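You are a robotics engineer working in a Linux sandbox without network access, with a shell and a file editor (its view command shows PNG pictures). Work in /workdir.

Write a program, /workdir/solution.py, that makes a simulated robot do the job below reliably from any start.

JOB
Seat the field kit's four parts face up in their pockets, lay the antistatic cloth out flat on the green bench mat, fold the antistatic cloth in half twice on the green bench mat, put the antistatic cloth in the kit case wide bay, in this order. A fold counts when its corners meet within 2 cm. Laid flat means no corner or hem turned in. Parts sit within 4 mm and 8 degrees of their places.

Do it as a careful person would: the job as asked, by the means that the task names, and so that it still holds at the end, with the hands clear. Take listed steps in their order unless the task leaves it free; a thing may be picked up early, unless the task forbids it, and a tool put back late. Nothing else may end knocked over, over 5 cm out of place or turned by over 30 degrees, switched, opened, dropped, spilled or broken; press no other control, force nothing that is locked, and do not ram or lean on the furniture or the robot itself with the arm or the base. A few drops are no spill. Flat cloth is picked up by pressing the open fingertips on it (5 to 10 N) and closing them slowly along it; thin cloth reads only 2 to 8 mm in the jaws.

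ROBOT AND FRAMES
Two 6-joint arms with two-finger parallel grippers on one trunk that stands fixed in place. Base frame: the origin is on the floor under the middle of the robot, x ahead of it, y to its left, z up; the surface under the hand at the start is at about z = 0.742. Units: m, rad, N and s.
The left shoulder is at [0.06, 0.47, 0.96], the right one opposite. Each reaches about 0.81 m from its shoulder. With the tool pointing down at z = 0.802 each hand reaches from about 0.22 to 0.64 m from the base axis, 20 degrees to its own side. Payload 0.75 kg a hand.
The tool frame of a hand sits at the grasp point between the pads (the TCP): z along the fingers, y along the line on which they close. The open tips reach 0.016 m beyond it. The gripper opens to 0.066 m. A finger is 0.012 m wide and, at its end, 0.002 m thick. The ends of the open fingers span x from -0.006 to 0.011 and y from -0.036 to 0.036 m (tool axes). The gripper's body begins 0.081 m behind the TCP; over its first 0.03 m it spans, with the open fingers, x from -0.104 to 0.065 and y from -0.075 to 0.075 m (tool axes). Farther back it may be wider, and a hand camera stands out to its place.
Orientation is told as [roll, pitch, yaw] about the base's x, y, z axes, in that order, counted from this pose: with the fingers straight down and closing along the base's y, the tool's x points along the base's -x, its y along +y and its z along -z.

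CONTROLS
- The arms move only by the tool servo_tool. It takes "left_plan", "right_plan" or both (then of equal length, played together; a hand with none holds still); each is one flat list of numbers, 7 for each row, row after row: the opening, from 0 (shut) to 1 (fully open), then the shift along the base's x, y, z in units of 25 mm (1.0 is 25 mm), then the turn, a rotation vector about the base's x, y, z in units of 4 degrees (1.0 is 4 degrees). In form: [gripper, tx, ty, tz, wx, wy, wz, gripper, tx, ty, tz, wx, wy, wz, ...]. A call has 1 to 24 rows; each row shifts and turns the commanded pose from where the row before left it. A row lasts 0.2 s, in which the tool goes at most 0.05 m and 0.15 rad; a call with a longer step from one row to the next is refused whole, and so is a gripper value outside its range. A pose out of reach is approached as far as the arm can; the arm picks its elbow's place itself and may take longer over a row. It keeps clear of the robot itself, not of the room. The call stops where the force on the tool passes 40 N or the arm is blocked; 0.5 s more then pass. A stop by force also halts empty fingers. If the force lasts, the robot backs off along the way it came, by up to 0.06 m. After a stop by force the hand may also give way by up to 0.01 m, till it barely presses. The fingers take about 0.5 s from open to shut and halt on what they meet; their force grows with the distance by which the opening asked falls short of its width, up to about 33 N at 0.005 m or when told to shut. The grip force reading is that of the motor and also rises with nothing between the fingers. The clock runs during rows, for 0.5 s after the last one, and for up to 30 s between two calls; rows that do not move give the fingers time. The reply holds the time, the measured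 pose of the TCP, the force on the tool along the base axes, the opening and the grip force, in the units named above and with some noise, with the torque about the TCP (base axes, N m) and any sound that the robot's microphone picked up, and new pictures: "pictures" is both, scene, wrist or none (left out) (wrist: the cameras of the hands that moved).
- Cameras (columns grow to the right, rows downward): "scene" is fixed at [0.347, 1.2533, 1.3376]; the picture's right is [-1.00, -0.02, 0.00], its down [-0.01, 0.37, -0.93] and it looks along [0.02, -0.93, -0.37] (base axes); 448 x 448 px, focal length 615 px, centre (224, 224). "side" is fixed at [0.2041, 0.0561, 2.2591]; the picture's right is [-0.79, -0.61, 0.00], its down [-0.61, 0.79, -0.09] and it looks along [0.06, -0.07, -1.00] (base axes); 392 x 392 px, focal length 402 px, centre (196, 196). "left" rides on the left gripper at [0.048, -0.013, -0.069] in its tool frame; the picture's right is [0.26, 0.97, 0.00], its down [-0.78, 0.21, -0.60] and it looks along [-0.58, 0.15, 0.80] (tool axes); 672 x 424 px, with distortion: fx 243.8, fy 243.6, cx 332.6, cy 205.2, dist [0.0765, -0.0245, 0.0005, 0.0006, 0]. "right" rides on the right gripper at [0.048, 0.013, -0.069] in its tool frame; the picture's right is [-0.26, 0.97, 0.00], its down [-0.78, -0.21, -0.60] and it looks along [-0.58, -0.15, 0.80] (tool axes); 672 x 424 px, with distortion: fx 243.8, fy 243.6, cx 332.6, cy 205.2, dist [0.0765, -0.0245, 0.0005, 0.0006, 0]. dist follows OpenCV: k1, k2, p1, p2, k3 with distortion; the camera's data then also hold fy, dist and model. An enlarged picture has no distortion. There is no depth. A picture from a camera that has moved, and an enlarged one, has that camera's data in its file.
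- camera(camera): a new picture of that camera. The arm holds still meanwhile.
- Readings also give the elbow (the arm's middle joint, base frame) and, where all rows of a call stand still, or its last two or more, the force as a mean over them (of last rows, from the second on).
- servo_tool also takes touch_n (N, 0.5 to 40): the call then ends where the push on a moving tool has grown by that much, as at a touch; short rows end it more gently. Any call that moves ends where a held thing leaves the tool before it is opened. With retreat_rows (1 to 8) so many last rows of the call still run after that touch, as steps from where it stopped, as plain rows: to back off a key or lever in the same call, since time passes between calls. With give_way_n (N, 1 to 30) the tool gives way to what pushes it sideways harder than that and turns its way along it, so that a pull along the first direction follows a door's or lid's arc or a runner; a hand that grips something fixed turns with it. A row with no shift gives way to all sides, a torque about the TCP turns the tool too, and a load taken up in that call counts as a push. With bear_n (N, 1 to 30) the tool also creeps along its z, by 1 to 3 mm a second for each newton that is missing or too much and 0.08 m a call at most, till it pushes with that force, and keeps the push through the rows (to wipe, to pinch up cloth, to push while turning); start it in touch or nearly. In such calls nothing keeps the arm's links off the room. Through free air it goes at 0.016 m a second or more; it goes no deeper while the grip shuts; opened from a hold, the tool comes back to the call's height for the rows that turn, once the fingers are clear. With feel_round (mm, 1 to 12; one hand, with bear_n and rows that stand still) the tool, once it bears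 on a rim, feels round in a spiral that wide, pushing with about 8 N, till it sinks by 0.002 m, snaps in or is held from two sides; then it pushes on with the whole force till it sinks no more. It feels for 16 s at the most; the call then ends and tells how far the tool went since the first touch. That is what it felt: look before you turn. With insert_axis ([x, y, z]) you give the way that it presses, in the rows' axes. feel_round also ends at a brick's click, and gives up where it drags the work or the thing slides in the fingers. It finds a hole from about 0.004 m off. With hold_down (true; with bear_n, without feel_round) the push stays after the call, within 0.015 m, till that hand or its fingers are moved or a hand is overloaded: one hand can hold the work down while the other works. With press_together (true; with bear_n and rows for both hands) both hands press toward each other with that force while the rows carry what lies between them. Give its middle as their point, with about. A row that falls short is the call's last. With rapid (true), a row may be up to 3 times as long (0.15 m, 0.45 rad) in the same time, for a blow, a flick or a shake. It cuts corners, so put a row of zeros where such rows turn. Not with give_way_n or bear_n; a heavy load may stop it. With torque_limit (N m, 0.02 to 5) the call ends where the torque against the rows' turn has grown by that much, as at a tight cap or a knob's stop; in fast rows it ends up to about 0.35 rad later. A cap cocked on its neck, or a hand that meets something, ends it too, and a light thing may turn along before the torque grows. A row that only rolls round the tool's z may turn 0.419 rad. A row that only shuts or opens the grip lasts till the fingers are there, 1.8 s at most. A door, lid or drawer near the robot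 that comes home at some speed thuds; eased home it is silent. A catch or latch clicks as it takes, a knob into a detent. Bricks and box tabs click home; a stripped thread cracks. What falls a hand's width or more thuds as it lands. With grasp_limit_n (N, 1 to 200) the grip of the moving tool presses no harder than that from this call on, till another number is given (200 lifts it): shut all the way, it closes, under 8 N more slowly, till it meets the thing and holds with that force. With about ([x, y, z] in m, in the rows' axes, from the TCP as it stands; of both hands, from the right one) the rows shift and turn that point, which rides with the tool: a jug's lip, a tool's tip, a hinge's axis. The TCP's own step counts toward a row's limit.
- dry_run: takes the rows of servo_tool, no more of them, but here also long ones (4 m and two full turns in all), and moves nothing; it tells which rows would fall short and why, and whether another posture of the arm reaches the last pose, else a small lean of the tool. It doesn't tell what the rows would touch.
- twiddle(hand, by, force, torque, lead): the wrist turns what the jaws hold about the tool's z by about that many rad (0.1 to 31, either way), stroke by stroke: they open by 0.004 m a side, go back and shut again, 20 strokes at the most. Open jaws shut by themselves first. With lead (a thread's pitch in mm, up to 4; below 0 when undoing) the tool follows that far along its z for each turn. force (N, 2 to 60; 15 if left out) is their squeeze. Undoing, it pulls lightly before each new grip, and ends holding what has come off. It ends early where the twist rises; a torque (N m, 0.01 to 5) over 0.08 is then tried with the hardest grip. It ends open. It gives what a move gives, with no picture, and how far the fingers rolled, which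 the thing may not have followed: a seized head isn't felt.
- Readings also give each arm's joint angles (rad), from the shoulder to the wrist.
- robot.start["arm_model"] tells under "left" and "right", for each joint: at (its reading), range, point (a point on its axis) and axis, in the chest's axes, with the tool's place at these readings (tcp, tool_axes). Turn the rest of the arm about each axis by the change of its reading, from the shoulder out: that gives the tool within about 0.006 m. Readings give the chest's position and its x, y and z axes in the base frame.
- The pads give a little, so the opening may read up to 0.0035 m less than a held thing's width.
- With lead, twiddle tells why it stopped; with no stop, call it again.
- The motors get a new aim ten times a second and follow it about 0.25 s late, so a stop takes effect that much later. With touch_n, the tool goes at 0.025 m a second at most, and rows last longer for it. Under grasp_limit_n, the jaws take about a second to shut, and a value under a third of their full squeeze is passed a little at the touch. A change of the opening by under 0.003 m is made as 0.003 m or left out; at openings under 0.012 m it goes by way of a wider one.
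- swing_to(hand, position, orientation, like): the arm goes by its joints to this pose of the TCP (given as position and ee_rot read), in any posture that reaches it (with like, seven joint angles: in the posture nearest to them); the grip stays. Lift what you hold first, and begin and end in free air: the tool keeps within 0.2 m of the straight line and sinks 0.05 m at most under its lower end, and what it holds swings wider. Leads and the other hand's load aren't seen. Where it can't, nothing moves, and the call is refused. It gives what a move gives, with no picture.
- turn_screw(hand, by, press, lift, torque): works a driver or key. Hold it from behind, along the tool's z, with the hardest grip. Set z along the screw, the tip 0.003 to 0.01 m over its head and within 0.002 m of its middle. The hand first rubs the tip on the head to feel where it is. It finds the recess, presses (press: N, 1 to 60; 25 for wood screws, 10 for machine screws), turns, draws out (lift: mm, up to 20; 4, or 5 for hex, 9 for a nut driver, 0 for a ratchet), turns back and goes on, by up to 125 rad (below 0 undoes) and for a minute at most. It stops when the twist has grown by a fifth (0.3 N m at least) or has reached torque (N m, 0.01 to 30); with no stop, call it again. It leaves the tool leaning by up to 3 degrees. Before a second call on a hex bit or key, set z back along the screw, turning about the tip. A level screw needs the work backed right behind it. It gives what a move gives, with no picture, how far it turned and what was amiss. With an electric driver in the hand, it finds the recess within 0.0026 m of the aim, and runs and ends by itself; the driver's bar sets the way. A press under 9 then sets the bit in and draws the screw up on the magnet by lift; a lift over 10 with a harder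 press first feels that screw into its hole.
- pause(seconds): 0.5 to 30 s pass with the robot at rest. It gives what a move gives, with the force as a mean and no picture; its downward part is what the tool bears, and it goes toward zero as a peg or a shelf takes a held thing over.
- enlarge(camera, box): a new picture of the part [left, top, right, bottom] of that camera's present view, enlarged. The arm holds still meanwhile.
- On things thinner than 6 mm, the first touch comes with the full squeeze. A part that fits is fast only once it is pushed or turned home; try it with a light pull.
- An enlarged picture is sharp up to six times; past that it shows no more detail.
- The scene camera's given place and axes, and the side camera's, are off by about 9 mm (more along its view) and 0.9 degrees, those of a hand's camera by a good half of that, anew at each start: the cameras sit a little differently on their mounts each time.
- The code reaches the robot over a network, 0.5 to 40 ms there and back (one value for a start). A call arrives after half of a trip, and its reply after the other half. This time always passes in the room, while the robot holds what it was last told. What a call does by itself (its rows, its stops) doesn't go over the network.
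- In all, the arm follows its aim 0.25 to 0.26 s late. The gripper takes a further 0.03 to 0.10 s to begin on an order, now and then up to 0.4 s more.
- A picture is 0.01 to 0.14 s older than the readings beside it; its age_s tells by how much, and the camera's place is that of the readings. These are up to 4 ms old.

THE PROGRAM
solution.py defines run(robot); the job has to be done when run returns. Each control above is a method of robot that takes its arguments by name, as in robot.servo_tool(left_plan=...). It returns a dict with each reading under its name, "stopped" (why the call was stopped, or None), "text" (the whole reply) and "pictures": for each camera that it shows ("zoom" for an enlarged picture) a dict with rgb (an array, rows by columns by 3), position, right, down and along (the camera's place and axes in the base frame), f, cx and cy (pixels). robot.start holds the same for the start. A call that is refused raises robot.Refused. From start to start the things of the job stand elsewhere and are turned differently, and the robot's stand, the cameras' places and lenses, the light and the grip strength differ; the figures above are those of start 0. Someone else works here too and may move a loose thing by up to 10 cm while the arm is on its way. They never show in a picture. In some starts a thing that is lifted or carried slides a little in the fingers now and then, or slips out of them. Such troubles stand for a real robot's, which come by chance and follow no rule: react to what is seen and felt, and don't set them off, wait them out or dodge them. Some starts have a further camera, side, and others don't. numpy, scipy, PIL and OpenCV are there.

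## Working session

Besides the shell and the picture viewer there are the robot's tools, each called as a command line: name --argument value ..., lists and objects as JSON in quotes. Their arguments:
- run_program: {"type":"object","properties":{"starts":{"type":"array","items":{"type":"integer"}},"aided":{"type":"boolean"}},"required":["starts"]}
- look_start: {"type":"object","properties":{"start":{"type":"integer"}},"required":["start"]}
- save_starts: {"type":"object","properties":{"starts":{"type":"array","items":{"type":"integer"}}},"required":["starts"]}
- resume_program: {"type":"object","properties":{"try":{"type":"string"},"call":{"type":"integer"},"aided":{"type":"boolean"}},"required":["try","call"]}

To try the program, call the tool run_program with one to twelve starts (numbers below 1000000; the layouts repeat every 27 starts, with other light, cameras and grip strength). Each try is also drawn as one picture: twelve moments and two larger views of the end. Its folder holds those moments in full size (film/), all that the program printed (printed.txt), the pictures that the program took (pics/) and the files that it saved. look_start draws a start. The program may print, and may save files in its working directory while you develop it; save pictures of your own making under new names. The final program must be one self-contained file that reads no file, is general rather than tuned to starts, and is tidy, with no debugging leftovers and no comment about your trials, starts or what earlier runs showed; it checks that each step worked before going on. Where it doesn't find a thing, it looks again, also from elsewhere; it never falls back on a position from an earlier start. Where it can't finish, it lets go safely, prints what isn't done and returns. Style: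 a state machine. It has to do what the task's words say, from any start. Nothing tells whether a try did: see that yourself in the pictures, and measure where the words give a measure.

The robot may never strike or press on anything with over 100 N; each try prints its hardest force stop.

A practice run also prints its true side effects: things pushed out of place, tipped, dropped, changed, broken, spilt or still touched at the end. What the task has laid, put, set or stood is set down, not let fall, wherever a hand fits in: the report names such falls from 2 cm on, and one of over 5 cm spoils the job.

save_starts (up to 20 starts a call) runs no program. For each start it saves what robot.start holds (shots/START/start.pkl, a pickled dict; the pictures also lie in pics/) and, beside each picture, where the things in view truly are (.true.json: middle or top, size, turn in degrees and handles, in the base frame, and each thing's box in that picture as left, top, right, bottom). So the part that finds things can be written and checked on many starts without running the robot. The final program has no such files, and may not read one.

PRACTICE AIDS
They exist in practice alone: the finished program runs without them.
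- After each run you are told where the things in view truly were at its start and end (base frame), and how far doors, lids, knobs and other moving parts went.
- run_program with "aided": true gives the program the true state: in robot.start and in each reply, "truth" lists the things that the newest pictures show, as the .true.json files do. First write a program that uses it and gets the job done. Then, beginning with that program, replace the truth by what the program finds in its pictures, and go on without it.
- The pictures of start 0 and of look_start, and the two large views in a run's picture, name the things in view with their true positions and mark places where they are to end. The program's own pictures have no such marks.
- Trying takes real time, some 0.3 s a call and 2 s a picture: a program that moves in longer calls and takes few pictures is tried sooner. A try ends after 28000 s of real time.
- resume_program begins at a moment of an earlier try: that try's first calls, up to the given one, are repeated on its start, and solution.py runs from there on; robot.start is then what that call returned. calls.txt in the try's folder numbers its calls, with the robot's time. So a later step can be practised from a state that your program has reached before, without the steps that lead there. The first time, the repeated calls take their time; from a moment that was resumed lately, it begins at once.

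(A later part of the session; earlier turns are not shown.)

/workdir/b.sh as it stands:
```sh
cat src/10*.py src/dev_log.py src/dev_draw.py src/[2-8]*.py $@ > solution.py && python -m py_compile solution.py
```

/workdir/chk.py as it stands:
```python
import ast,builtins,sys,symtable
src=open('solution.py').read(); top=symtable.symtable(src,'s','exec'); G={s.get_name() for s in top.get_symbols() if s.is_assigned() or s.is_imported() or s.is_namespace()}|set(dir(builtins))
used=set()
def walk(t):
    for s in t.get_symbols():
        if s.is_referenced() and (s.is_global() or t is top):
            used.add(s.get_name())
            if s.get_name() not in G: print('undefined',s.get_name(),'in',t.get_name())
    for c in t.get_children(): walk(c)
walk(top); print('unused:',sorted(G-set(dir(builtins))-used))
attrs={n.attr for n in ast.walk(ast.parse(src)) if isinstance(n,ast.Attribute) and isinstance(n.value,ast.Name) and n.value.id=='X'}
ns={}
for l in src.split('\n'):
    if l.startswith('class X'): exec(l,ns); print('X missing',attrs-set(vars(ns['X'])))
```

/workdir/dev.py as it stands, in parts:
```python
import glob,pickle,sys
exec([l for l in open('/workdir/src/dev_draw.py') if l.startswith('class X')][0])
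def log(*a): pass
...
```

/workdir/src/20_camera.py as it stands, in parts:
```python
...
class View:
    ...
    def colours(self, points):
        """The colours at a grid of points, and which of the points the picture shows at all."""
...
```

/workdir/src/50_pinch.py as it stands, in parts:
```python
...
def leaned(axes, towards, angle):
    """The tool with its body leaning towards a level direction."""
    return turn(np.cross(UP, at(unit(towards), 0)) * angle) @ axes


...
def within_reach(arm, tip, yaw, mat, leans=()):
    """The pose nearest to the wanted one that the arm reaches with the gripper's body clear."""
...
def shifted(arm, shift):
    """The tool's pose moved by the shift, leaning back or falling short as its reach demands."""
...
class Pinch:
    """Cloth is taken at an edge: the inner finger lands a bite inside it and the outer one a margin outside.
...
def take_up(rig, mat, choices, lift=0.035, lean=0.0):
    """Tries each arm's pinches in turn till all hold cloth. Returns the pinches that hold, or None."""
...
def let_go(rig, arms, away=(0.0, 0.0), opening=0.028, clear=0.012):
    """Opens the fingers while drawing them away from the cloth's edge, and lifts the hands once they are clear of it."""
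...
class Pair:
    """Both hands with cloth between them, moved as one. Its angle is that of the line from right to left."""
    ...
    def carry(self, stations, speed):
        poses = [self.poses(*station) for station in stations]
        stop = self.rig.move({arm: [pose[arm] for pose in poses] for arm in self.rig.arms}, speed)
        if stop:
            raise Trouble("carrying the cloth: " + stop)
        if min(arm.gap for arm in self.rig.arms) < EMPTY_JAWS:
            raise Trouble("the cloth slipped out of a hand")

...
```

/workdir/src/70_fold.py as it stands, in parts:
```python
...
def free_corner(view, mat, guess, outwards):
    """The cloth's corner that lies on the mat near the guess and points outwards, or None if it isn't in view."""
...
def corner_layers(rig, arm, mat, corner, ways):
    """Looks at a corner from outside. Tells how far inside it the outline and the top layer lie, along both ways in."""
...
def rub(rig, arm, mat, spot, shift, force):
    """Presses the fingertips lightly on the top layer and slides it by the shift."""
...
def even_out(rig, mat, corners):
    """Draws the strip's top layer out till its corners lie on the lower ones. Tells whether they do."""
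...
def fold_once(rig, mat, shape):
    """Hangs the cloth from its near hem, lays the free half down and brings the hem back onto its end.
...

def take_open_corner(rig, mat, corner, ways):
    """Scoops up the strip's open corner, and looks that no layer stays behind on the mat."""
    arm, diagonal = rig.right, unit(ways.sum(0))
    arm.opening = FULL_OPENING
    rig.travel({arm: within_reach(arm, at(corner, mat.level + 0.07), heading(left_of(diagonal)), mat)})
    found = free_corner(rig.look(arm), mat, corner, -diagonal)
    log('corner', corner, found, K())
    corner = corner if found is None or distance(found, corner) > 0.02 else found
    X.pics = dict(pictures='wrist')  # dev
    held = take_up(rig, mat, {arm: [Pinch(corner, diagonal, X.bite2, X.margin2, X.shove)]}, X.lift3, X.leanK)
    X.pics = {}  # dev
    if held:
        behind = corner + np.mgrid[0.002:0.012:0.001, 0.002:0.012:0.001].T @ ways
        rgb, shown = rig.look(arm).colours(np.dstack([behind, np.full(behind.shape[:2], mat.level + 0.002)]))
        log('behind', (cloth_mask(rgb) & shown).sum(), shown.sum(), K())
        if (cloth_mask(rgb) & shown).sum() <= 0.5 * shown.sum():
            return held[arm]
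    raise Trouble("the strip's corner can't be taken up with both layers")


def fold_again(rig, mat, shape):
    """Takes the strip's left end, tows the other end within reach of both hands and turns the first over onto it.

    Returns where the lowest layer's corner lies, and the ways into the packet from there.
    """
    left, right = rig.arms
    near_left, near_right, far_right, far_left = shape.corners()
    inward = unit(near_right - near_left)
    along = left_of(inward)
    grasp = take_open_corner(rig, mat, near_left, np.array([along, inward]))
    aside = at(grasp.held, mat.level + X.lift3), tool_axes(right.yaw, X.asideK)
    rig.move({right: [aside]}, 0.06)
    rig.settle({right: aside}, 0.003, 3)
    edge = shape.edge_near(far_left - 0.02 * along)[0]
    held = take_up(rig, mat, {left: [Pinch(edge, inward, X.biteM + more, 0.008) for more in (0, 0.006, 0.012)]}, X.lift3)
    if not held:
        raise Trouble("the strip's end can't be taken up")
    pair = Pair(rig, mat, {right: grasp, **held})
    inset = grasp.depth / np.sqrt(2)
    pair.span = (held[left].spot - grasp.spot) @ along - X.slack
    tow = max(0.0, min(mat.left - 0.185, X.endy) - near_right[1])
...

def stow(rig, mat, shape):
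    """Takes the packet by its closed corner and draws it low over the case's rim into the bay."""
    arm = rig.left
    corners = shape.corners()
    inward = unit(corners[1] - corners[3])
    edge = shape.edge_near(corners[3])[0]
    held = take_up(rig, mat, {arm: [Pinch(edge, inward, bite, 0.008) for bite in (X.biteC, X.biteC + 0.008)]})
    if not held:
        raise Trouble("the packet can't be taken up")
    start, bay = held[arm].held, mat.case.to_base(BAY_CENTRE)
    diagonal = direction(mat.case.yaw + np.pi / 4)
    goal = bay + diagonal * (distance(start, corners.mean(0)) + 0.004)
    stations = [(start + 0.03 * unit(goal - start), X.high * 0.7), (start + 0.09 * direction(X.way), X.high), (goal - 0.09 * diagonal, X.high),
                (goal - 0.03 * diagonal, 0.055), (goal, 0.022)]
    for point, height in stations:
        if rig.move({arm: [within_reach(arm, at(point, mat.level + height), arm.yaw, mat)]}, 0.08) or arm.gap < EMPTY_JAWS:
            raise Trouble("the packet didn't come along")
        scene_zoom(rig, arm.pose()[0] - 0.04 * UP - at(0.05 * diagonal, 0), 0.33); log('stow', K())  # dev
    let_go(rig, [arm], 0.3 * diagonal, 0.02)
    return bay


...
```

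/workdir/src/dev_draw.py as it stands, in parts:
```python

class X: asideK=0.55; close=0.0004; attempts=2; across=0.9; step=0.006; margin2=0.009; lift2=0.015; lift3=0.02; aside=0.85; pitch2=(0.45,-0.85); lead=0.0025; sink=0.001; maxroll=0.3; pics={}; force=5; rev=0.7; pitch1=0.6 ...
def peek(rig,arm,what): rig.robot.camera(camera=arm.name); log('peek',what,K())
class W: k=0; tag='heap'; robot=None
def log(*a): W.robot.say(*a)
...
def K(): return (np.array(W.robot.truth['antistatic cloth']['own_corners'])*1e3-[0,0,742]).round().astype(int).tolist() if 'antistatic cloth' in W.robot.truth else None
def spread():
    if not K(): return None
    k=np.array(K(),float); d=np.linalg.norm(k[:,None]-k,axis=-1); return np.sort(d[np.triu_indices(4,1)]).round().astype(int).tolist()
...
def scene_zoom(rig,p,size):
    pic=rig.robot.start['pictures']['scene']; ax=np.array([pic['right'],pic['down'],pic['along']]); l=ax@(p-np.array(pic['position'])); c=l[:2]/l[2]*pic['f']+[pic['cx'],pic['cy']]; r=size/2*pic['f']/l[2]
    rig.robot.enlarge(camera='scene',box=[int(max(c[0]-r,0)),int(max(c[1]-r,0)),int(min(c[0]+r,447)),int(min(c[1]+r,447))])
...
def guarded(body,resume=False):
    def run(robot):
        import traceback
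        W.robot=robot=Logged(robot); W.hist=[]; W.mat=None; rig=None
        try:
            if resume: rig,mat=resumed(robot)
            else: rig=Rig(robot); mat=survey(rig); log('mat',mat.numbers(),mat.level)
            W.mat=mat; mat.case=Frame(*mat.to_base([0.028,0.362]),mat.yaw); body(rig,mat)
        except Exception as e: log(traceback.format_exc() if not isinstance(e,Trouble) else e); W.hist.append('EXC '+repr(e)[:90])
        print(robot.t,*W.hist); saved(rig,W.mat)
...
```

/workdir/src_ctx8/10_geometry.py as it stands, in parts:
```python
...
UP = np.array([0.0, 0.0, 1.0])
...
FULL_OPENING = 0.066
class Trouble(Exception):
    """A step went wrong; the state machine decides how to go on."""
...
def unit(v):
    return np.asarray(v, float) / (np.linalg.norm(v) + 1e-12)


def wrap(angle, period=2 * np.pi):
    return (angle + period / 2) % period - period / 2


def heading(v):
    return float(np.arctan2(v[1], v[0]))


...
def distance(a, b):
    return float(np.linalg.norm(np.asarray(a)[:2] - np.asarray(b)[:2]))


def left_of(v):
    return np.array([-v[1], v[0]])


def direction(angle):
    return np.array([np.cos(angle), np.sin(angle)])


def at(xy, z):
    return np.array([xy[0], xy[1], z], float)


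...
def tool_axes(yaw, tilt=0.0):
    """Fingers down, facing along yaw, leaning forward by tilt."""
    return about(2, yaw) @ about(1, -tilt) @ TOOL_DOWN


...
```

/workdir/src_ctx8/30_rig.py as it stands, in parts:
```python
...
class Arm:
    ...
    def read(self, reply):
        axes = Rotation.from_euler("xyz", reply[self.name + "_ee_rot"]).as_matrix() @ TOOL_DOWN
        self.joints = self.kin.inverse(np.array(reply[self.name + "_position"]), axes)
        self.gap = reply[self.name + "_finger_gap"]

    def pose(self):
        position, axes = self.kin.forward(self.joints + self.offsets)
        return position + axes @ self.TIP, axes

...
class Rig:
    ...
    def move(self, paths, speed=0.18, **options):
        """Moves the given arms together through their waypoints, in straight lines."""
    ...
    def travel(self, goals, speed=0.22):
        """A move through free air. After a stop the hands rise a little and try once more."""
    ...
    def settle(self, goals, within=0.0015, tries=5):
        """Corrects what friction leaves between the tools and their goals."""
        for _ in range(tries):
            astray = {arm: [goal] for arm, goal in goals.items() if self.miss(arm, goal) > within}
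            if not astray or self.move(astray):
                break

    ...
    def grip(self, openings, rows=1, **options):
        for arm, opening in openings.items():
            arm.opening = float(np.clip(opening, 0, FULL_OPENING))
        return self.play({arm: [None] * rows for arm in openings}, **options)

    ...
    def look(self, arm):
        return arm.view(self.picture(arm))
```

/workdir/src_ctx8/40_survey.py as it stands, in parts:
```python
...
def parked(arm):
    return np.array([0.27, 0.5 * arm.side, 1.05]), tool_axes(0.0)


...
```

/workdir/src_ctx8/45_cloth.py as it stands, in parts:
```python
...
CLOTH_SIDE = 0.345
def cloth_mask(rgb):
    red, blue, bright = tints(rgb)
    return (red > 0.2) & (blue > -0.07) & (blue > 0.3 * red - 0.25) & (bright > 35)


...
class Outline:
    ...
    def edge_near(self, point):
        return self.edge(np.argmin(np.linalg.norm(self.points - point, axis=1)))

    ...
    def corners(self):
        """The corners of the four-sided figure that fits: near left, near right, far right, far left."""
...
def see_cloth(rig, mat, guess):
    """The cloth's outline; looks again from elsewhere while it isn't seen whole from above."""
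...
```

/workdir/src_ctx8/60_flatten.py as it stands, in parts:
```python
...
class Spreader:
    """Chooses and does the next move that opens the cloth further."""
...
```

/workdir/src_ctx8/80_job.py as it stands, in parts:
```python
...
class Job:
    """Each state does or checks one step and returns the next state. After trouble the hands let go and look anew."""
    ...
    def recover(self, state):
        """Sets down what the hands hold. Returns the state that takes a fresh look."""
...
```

View /workdir/v/a.png

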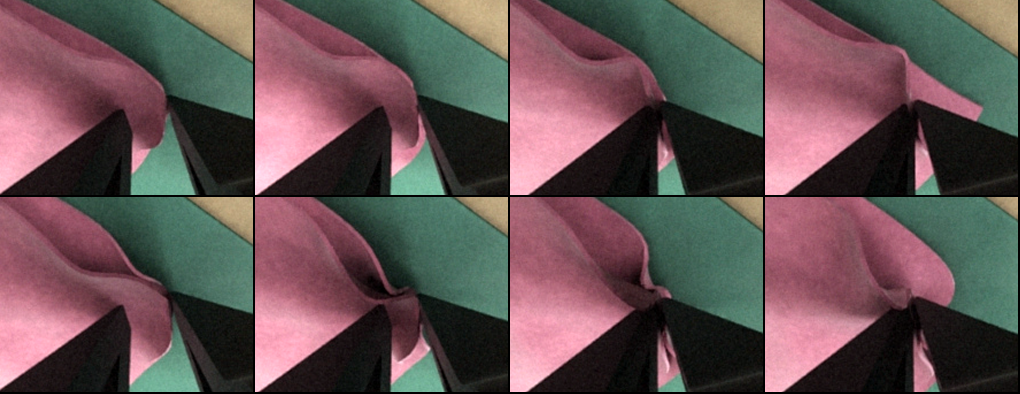

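```bash
cd /workdir && cat j2m.py && python - <<'E'
s=open('src/70_fold.py').read()
a=s.index('def take_open_corner'); b=s.index('def stow(')
new='''def take_open_corner(rig, mat, corner, ways):
    """Scoops up the strip's open corner, and looks that no layer stays behind on the mat."""
    arm, diagonal = rig.right, unit(ways.sum(0))
    kind, bite, inset, X.force = X.design
    closing = diagonal if kind == 'D' else ways[1]
    arm.opening = FULL_OPENING
    rig.travel({arm: within_reach(arm, at(corner, mat.level + 0.07), wrap(heading(left_of(closing)), np.pi), mat)})
    found = free_corner(rig.look(arm), mat, corner, -diagonal)
    log('corner', corner, found, K())
    corner = corner if found is None or distance(found, corner) > 0.02 else found
    X.pics = dict(pictures='wrist')  # dev
    held = take_up(rig, mat, {arm: [Pinch(corner + inset * ways[0], closing, bite, X.margin2, X.shove)]}, X.lift3, X.leanK)
    X.pics = {}; X.force = 5  # dev
    if held:
        raised = at(held[arm].held + 0.02 * ways[1], mat.level + 0.03), tool_axes(arm.yaw, X.asideK)
        rig.move({arm: [raised]}, 0.06)
        rig.settle({arm: raised}, 0.003, 3)
        behind = corner + np.mgrid[0.003:0.018:0.001, 0.003:0.018:0.001].T @ ways
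        rgb, shown = rig.look(arm).colours(np.dstack([behind, np.full(behind.shape[:2], mat.level + 0.002)]))
        log('behind', X.design, (cloth_mask(rgb) & shown).sum(), shown.sum(), sorted(k[2] for k in K())[2:], K())
        if both_up():  # dev
            return held[arm], corner
        put_back(rig, mat, held[arm])
    return None


def put_back(rig, mat, grasp):
    arm = rig.right
    goal = at(grasp.held - 0.004 * grasp.closing, mat.level + 0.008), tool_axes(arm.yaw, grasp.tilt)
    rig.move({arm: [goal]}, 0.06)
    rig.settle({arm: goal}, 0.003, 2)
    let_go(rig, [arm], -grasp.closing, 0.03, 0.03)


def fold_again(rig, mat, shape):
    """Takes the strip's left end, tows the other end within reach of both hands and turns the first over onto it.

    Returns where the lowest layer's corner lies, and the ways into the packet from there.
    """
    left, right = rig.arms
    near_left, near_right, far_right, far_left = shape.corners()
    inward = unit(near_right - near_left)
    along = left_of(inward)
    taken = take_open_corner(rig, mat, near_left, np.array([along, inward]))
    if not taken:
        return None
    grasp, near_left = taken
    edge = shape.edge_near(far_left - 0.02 * along)[0]
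    held = take_up(rig, mat, {left: [Pinch(edge, inward, X.biteM + more, 0.008) for more in (0, 0.006, 0.012)]}, X.lift3)
    if not held:
        raise Trouble("the strip's end can't be taken up")
    pair = Pair(rig, mat, {right: grasp, **held})
    inset, depth = np.array([along, inward]) @ (grasp.spot - near_left)
    pair.span = (held[left].spot - grasp.spot) @ along - X.slack
    tow = max(0.0, min(mat.left - 0.185, X.endy) - near_right[1])
    corner, twist = near_right - tow * inward, wrap(heading(grasp.closing) - heading(inward))

    def station(forward, height, pitch=(0.4, -0.3), splay=0.1, turned=1.0):
        return (corner - (depth + forward) * inward + (inset + pair.span / 2) * along, height, heading(along),
                pitch, (0.0, splay), (0.0, -turned * twist))
    length = CLOTH_SIDE - 2 * depth
    pair.carry([(pair.centre + 0.01 * inward, 0.06, pair.angle, (0.2, -0.2), (0.0, 0.4), (0.0, -twist / 2)),
                station(length - 0.6 * tow - 0.01, 0.13, splay=0.4), station(length - 0.03, 0.13, splay=0.4),
                station(0.19, 0.14, splay=0.3), station(0.08, 0.125)], 0.08)
    found = free_corner(rig.look(right), mat, corner, inward - along)
    log('end', corner, found, K())
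    if found is None:
        raise Trouble("the strip's free corner isn't to be seen")
    inward = unit(found - (corner - (CLOTH_SIDE + 0.1) * inward))
    corner, along = found, left_of(inward)
    pair.carry([station(0.05, 0.1, (0.2, -0.45), 0.35, 1.3), station(X.backM, X.highM, (0.2, -0.55), 0.45, 1.5)], 0.08)
    peek(rig, right, 'M down'); scene_zoom(rig, at(corner + 0.07 * (along - inward), mat.level + 0.03), 0.26)  # dev
    rig.grip({left: 0.05})
    rig.move({left: [shifted(left, 0.05 * UP), shifted(left, at(-0.12 * inward, 0.14))]})
    outwards = direction(heading(inward) - twist)
    axes = leaned(tool_axes(heading(left_of(outwards)), grasp.tilt / 2), outwards, X.pitchK)
    goal = at(corner + inset * along - depth * inward - X.out2 * outwards, mat.level + X.highK), axes
    rig.move({right: [(goal[0] + at(-0.004 * outwards, 0.015), axes), goal]}, 0.06)
    rig.settle({right: goal}, 0.0015, 4)
    peek(rig, right, 'placed'); scene_zoom(rig, at(corner + 0.07 * (along - inward), mat.level + 0.03), 0.26)  # dev
    let_go(rig, [right], outwards, 0.022, 0.04)
    return corner, np.array([along, -inward])


'''
open('src/70_fold.py','w').write(s[:a]+new+s[b:])
s=open('src/dev_draw.py').read()
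s=s.replace("class X: ","class X: design=('D',0.03,0,5); ")
s+='''def both_up():
    k=np.array(K(),float); d=np.linalg.norm(k[:,:2]-W.rig.right.pose()[0][:2]*1e3,axis=1); i=np.argsort(d)[:2]; return np.linalg.norm(k[i[0]]-k[i[1]])<19 and k[i,2].min()>6
'''
s=s.replace("W.mat=mat; mat.case=Frame","W.mat=mat; W.rig=rig; mat.case=Frame")
open('src/dev_draw.py','w').write(s)
E
cat src/60_flatten.py src/45_cloth.py
```

```text
def body(rig,mat):
    rng=np.random.default_rng(int(abs(sum(W.robot.start['left_position']))*1e5)); job=Job.__new__(Job); job.rig,job.mat,job.robot=rig,mat,W.robot
    job.spreader,job.guess,job.steps_done,job.visits=Spreader(rig,mat),mat.centre+[-0.03,-0.35],1,{}
    state=job.check_cloth; n=0
    while W.robot.t<TMAX:
        log('STATE',state.__name__); vary(state.__name__,rng,n)
        try: state=state()
        except Trouble as e: log('TROUBLE',e); W.hist.append('T'); X.pics={}; state=job.recover(state)
        if state==job.stow:
            n+=1; job.steps_done=1; state=job.unfold
            if n>=CYCLES: break
        if state is None: break
TMAX,CYCLES=800,2
def vary(name,rng,n):
    if name=='fold_once': X.lays=''.join(rng.permutation(list('ABCD'))) if n==0 else str(rng.choice(list('BCD'))); log('VAR',X.lays)
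    if name=='fold_again': X.layers=int(rng.choice([1,2])); X.shove=float(rng.choice([0.004,0.009])); log('VAR',X.layers,X.shove)
run=guarded(body)


# ---------------------------------------------------------------- laying the cloth flat

def tip_pinches(tip, bite=0.028):
    return [Pinch(tip.point, tip.inward, bite), Pinch(tip.point, tip.inward, bite + 0.014)]


def top_layer_pinches(tip):
    return [Pinch(tip.point, tip.inward, 0.04 + inset, -inset) for inset in (0.004, 0.012, 0.02)]


def edge_pinches(shape, index, bites=(0.02, 0.028, 0.038)):
    return [Pinch(*shape.edge(index), bite) for bite in bites]


def assign_hands(rig, mat, one, other):
    """Which hand takes which list of pinches, or None if neither way works."""
    for left, right in sorted([(one, other), (other, one)], key=lambda pair: pair[1][0].edge[1] - pair[0][0].edge[1]):
        if (abs(wrap(heading(left[0].edge - right[0].edge) - np.pi / 2)) < 1.7
                and plan_pinches(rig, mat, {rig.left: left[0], rig.right: right[0]})):
            return {rig.left: left, rig.right: right}
    return None


def hem_holds(rig, mat, shape, luck):
    """Two-handed holds on the straight edges that leave a square corner, the most promising first."""
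    holds = []
    for tip, sense in itertools.product([tip for tip in shape.tips if tip.square], (1, -1)):
        last, end = shape.straight_from(tip, sense)
        length, bow = distance(tip.point, shape.point(last)), shape.bow(tip.index, last)
        if not 0.23 < length < 0.37:
            continue
        whole = bool(end and end.square and length > 0.31)
        inset = sense * (8 if whole else 10)
        hands = assign_hands(rig, mat, edge_pinches(shape, tip.index + inset),
                             tip_pinches(end) if end and end.angle < 1.3 else edge_pinches(shape, last - inset))
        if hands:
            skew = abs(wrap(heading(tip.point - shape.point(last)) - np.pi / 2, np.pi))
            holds.append((min(length, 0.335) + 0.04 * whole - bow - 0.04 * skew + luck.normal(0, 0.005), hands, whole and skew < 0.5))
    return [hold[1:] for hold in sorted(holds, key=lambda hold: -hold[0])]


def diagonal_hold(rig, mat, shape):
    """For cloth drawn out long: its leading end, and a hem a little way from the trailing corner."""
    if shape.length < 0.37 or len(shape.tips) < 2:
        return None
    ends = max(itertools.combinations(shape.tips, 2), key=lambda pair: distance(pair[0].point, pair[1].point))
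    trailing, leading = sorted(ends, key=lambda tip: tip.point[1])
    if not 1.0 < trailing.angle < 2.0:
        return None
    steps = max((shape.straight_from(trailing, sense)[0] - trailing.index for sense in (1, -1)), key=abs)
    index = trailing.index + np.sign(steps) * int(np.clip(abs(steps) - 3, 16, 40))
    return assign_hands(rig, mat, tip_pinches(leading), edge_pinches(shape, index))


def outlying_tip(rig, mat, shape, luck):
    """A corner that sticks out of the heap and that the right hand can take."""
    drawn = shape.centre[1] > mat.right
    tips = sorted(shape.tips, key=lambda tip: tip.angle - 6 * distance(tip.point, shape.centre)
                  + 8 * tip.point[1] * drawn + luck.normal(0, 0.25))
    tips += [Tip(index, *shape.edge(index), np.pi) for index in luck.integers(len(shape.points), size=12)]
    return next((tip for tip in tips if tip.point[1] > mat.right - 0.24 and tip_pinches(tip)[0].plan(rig.right, mat)), None)


def fetch_back(rig, mat, shape, luck):
    """Cloth that lies beyond the right hand's reach is lifted by the left and laid on the mat."""
    arm = rig.left
    spots = shape.centre + luck.normal(0, 0.03, (30, 2))
    pinches = [Pinch(spot, left_of(direction(arm.bearing(spot))), 0.05, -0.005) for spot in spots if shape.holds(spot)]
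    if not take_up(rig, mat, {arm: [pinch for pinch in pinches if pinch.plan(arm, mat)][:3]}):
        raise Trouble("the cloth can't be taken up")
    start, end = arm.pose()[0][:2], mat.centre + [-0.1, 0.02]
    if rig.move({arm: [within_reach(arm, at(point, mat.level + height), arm.yaw, mat) for point, height in
                       ((start, 0.15), (start, 0.33), (end + [0, 0.06], 0.33), (end + [0, 0.03], 0.15), (end, 0.03))]}, 0.15):
        raise Trouble("the cloth is caught")
    let_go(rig, [arm])
    return end


def draw_out(rig, mat, tip, pinches):
    """Lifts the cloth by one corner and draws it out over the mat, so that another corner trails."""
    arm = rig.right
    if not take_up(rig, mat, {arm: pinches}):
        return tip.point
    start, first_yaw = arm.pose()[0][:2], arm.yaw
    yaw = 0.5 + wrap(first_yaw + np.pi / 2 - heading(tip.inward) - 0.5, np.pi)
    top, end = mat.centre + [-0.09, -0.36], mat.centre + [-0.09, 0.18]

    def through(stations):
        return {arm: [within_reach(arm, at(point, mat.level + height), turned, mat) for point, height, turned in stations]}
    stop = rig.move(through([(start, 0.15, first_yaw), ((start + top) / 2, 0.33, (first_yaw + yaw) / 2), (top, 0.46, yaw)]), 0.2)
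    stop = stop or rig.grip({arm: 0}, 3) or rig.move(through(
        [(top + (end - top) * 0.87 * share, 0.45 - 0.41 * share, yaw) for share in (0.25, 0.5, 0.75, 1)] + [(end, 0.012, yaw)]), 0.15)
    if stop:
        raise Trouble("drawing the cloth out: " + stop)
    let_go(rig, [arm], (0, 1))
    return mat.centre + [-0.09, -0.05]


def hang(pair, centre, height):
    """Lifts the cloth clear of the bench and brings it square to the robot above the given point."""
    pair.carry([(pair.centre + (centre - pair.centre) * share, min(level, height), pair.angle + (np.pi / 2 - pair.angle) * share)
                for share, level in ((0.05, 0.13), (0.3, 0.25), (0.65, height), (1, height))], 0.17)
    pair.rig.grip({arm: 0 for arm in pair.rig.arms}, 3)


def lay_out(rig, mat, hands, depth, backwards=False):
    """Hangs the cloth from both hands and lays it down, drawing it smooth. Tells whether it was taken up."""
    held = take_up(rig, mat, hands)
    if not held:
        return False
    pair = Pair(rig, mat, held)
    y = mat.left - 0.025 - max(CLOTH_SIDE, pair.span + 0.02) / 2
    first, last = (mat.near + depth + 0.07, mat.near + 0.045) if backwards else (mat.near - 0.005, mat.near + depth + 0.015)
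    hang(pair, np.array([first, y]), depth + 0.05)
    stations = [(0, depth + 0.01), (0.3, depth * 0.73)]
    stations += [(0.6, depth * 0.38), (0.88, 0.04), (1, 0.012)] if backwards else [(0.6, depth * 0.48), (0.88, 0.08), (1, 0.04)]
    pair.carry([(np.array([first + (last - first) * share, y]), height, np.pi / 2) for share, height in stations], 0.12)
    let_go(rig, rig.arms, (np.sign(last - first), 0))
    return True


def lies_flat(shape, mat):
    corners = shape.corners()
    sides = np.linalg.norm(corners - np.roll(corners, 1, 0), axis=1)
    missing = max(np.linalg.norm(shape.points - corner, axis=1).min() for corner in corners)
    overhang = (abs(mat.to_local(corners)) - MAT_HALF).max()
    log('flat?', shape.cover, sides, missing, overhang)
    return shape.cover > 0.96 and sides.min() > CLOTH_SIDE - 0.014 and missing < 0.013 and overhang < 0.004


class Spreader:
    """Chooses and does the next move that opens the cloth further."""

    def __init__(self, rig, mat):
        self.rig, self.mat, self.luck = rig, mat, np.random.default_rng(0)
        self.best, self.idle, self.backwards, self.slanted = 0.0, 0, False, False

    def step(self, shape):
        """Returns where the cloth should lie afterwards."""
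        rig, mat = self.rig, self.mat
        if shape.points[:, 1].max() > mat.left + 0.08:
            return fetch_back(rig, mat, shape, self.luck)
        self.idle = 0 if shape.cover > min(self.best + 0.04, 0.8) else self.idle + 1
        self.best = max(self.best, shape.cover)
        holds = hem_holds(rig, mat, shape, self.luck) if shape.cover > 0.38 else []
        diagonal = None if holds or (self.slanted and shape.cover < 0.42) else diagonal_hold(rig, mat, shape)
        self.slanted = bool(diagonal)
        if self.idle > 3 or not (holds or diagonal):
            self.best, self.idle = (0.0, 0) if self.idle > 3 else (self.best, self.idle)
            tag('drag')  # dev
            tip = outlying_tip(rig, mat, shape, self.luck)
            if tip is None:
                return fetch_back(rig, mat, shape, self.luck)
            return draw_out(rig, mat, tip, tip_pinches(tip) + top_layer_pinches(tip)[1:2])
        hands, clean = holds[0] if holds else (diagonal, False)
        self.backwards = clean and shape.cover > 0.88 and not self.backwards
        tag('back' if self.backwards else 'hem' if holds else 'kite')  # dev
        laid = lay_out(rig, mat, hands, CLOTH_SIDE - 0.02 if holds else 0.28, self.backwards)
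        return mat.centre + [-0.05, 0] if laid else shape.centre

    def unfold(self, shape):
        """Opens a poor fold by lifting the top layer at its open corner."""
        self.best, self.idle, self.backwards = 0.0, 0, False
        tip = min(shape.tips, key=lambda tip: distance(tip.point, shape.corners()[1]))
        tag('unfold')  # dev
        return draw_out(self.rig, self.mat, tip, top_layer_pinches(tip))


# ---------------------------------------------------------------- seeing the cloth

CLOTH_SIDE = 0.345


def cloth_mask(rgb):
    red, blue, bright = tints(rgb)
    return (red > 0.2) & (blue > -0.07) & (blue > 0.3 * red - 0.25) & (bright > 35)


def bench_mask(rgb):
    red, blue, bright = tints(rgb)
    return mat_mask(rgb) | ((abs(red - 0.13) < 0.15) & (blue < -0.1) & (bright > 60))


def chart_cloth(views, mat):
    """Where the views show cloth and where bare bench; the steepest view of a place counts most."""
    chart = Chart((mat.near - 0.1, mat.right - 0.38), (mat.far + 0.08, mat.left + 0.33), mat.level + 0.002, 0.0015)
    cloth = bench = total = 0
    shown_rgb = 0  # dev
    for view in views:
        rgb, shown = chart.draw(view)
        sight = chart.points - view.position
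        weight = shrink(shown & (rgb.max(-1) > 38), 3) * (sight[..., 2] / np.linalg.norm(sight, axis=-1)) ** 12
        cloth, bench, total = cloth + weight * cloth_mask(rgb), bench + weight * bench_mask(rgb), total + weight
        shown_rgb = shown_rgb + weight[..., None] * rgb  # dev
    charted(chart, shown_rgb / (total[..., None] + 1e-20), mat)  # dev
    return chart, grow(shrink(grow(cloth > total / 2, 2), 3), 1), bench > total / 2


class Tip:
    """A corner of an outline."""

    def __init__(self, index, point, inward, angle):
        self.index, self.point, self.inward, self.angle = index, point, inward, angle
        self.square = 1.3 < angle < 1.92


class Outline:
    """The cloth's outline on the bench, anticlockwise in even steps."""

    STEP = 0.003

    def __init__(self, points):
        points = gaussian_filter1d(points, 1.2, axis=0, mode="wrap")
        self.area = cross(points, np.roll(points, -1, 0)).sum() / 2
        points, self.area = points[::int(np.sign(self.area))], abs(self.area)
        points = np.vstack([points, points[:1]])
        way = np.r_[0, np.cumsum(np.linalg.norm(np.diff(points, axis=0), axis=1))]
        self.points = np.stack([np.interp(np.arange(0, way[-1], self.STEP), way, axis) for axis in points.T], 1)
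        self.centre = self.points.mean(0)
        self.cover = self.area / CLOTH_SIDE ** 2
        self.length = np.linalg.norm(self.points[:, None] - self.points, axis=-1).max()
        back, ahead = (np.roll(self.points, shift, 0) - self.points for shift in (13, -13))
        angles = np.arctan2(cross(ahead, back), (back * ahead).sum(1)) % (2 * np.pi)
        self.tips = []
        for i in np.argsort(angles):
            if self.tips and angles[i] > 2.5:
                break
            if all(distance(self.points[i], tip.point) > 0.03 for tip in self.tips):
                self.tips.append(Tip(i, self.points[i], unit(unit(back[i]) + unit(ahead[i])), angles[i]))

    def point(self, index):
        return self.points[index % len(self.points)]

    def holds(self, point):
        return cv2.pointPolygonTest(self.points.astype(np.float32), (float(point[0]), float(point[1])), False) > 0

    def edge(self, index):
        """The outline's point at this index and the way into the cloth from there."""
        return self.point(index + np.arange(-1, 2)).mean(0), left_of(unit(self.point(index + 6) - self.point(index - 6)))

    def edge_near(self, point):
        return self.edge(np.argmin(np.linalg.norm(self.points - point, axis=1)))

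    def bow(self, first, last):
        piece = self.point(np.arange(min(first, last), max(first, last) + 1))
        return abs(cross(piece - piece[0], unit(piece[-1] - piece[0]))).max()

    def straight_from(self, tip, sense):
        """The index where the straight edge that leaves this corner ends, and the corner there, if any."""
        steps = 8
        while steps < 135 and self.bow(tip.index, tip.index + sense * steps) < 0.005 + 0.04 * steps * self.STEP:
            steps += 1
        ahead = {(sense * (other.index - tip.index)) % len(self.points): other for other in self.tips}
        ends = [count for count in ahead if max(steps - 14, 0) < count <= steps + 2]
        if ends:
            return tip.index + sense * max(ends), ahead[max(ends)]
        return tip.index + sense * max(steps - 8, 6), None

    def corners(self):
        """The corners of the four-sided figure that fits: near left, near right, far right, far left."""
        box = cv2.boxPoints(cv2.minAreaRect(self.points.astype(np.float32))).astype(float)
        box = box[np.argsort([heading(corner - box.mean(0)) for corner in box])]
        lines = []
        for start, end in zip(box, np.roll(box, -1, 0)):
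            along = (self.points - start) @ (end - start) / distance(start, end) ** 2
            side = self.points[(along > 0.1) & (along < 0.9) & (cross(unit(end - start), self.points - start) < 0.05)]
            side = side if len(side) > 5 else np.array([start, end])
            lines.append((side.mean(0), np.linalg.svd(side - side.mean(0))[2][0]))
        found = np.array([p + u * cross(q - p, v) / cross(u, v) for (p, u), (q, v) in zip(np.roll(lines, 1, 0), lines)])
        return np.roll(found, -np.argmax(found @ [-1, 1]), 0)


def overhead(arm, target, tilt, height=1.35):
    """A pose from which the hand's camera looks down on the target."""
    bearing = arm.bearing(target)
    radius = np.clip(distance(target, arm.kin.shoulder) - 0.10, 0.2, 0.405 if arm.side < 0 else 0.355)
    return hanging_from(at(arm.kin.shoulder[:2] + radius * direction(bearing), height), tool_axes(bearing, tilt), arm)


def see_cloth(rig, mat, guess):
    """The cloth's outline; looks again from elsewhere while it isn't seen whole from above."""
    left, right = rig.arms
    left.opening = right.opening = FULL_OPENING
    rig.travel({left: overhead(left, mat.centre + [-0.05, 0.05], 0.15), right: overhead(right, guess, -0.15)})
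    views = [rig.look(left)]
    if guess[1] > mat.left:
        rig.travel({left: overhead(left, guess, 0.1)})
        views.append(rig.look(left))
    for elsewhere in (mat.centre + [0, -0.35], mat.centre, mat.centre + [0.1, 0.15], None):
        for tilt in (-0.15, 0.25):
            rig.travel({right: overhead(right, guess, tilt)})
            views.append(rig.look(right))
        chart, cloth, _ = chart_cloth(views, mat)
        patches = blobs(cloth, 3000)
        shape = Outline(chart.places(outline(patches[0]))) if patches else None
        if shape and (elsewhere is None or distance(shape.centre, guess) < 0.15):
            seen(rig, shape)  # dev
            return shape
        guess = shape.centre if shape else elsewhere
    raise Trouble("the cloth isn't to be seen")
```

```bash
cd /workdir && cat > m1m.py <<'E'
DES=[('E',.022,.02,9),('E',.03,.02,5),('E',.03,.02,9),('E',.04,.02,7),('D',.03,0,9),('D',.038,0,7)]
def to_flat(rig,mat,tmax):
    job=Job.__new__(Job); job.rig,job.mat,job.robot=rig,mat,W.robot
    job.spreader,job.guess,job.steps_done,job.visits=Spreader(rig,mat),mat.centre+[-0.03,-0.35],1,{}
    state=job.check_cloth
    while W.robot.t<tmax:
        log('STATE',state.__name__)
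        try:
            if state==job.fold_once:
                W.hist.append('t%d'%W.robot.t); log('FLAT',K()); return fold_once(rig,mat,job.shape)
            state=state()
        except Trouble as e: log('TROUBLE',e); W.hist.append('T'); X.pics={}; state=job.recover(state)
    raise Trouble('late')
def body(rig,mat):
    L,R=rig.arms; rng=np.random.default_rng(int(abs(sum(W.robot.start['left_position']))*1e5))
    ends=to_flat(rig,mat,600); log('FOLD1',K()); W.hist=W.hist[-1:]+['F1:%s'%spread()[:2]]
    ok=even_out(rig,mat,ends); log('even',ok,K()); W.hist.append('ev%d:%s'%(ok,spread()[:2]))
    along=unit(ends[L]-ends[R]); ways=np.array([-left_of(along),along]); rig.travel({L:parked(L)})
    order=list(rng.permutation(6))
    for n in range(2):
        X.design=DES[order[n]]
        for _ in range(3):
            rim,top=corner_layers(rig,R,mat,ends[R],ways); ends[R]=ends[R]+rim@ways; short=top-rim
            if short.max()<0.006: break
            R.yaw=heading(ways.sum(0)); rub(rig,R,mat,ends[R]+(short+0.028)@ways,-short@ways,4.5)
        log('TRY',n,X.design,K()); got=take_open_corner(rig,mat,ends[R],ways); W.hist.append('r%d%s'%(order[n],'+' if got else '-'))
        if got: put_back(rig,mat,got[0])
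        log('BACK',K())
    for n in range(3):
        ok=even_out(rig,mat,ends); log('even',ok,K())
        X.design=DES[order[2+n]]; sh=see_cloth(rig,mat,mat.centre+[-0.1,0]); log('TRY',n,X.design,K())
        got=fold_again(rig,mat,sh); W.hist.append('l%d%s'%(order[2+n],'+' if got else '-'))
        if got: break
    if got:
        c,ways=got; rig.travel({L:parked(L)}); corner_layers(rig,R,mat,c,ways); scene_zoom(rig,at(c+0.07*ways.sum(0),mat.level+0.03),0.26); log('FOLD2',K()); W.hist+=[spread()[-1]]
run=guarded(body)
E
sh b.sh m1m.py && python chk.py
```

```text
undefined resumed in run
unused: ['PRESS_ON_CLOTH', 'run']
X missing set()
```

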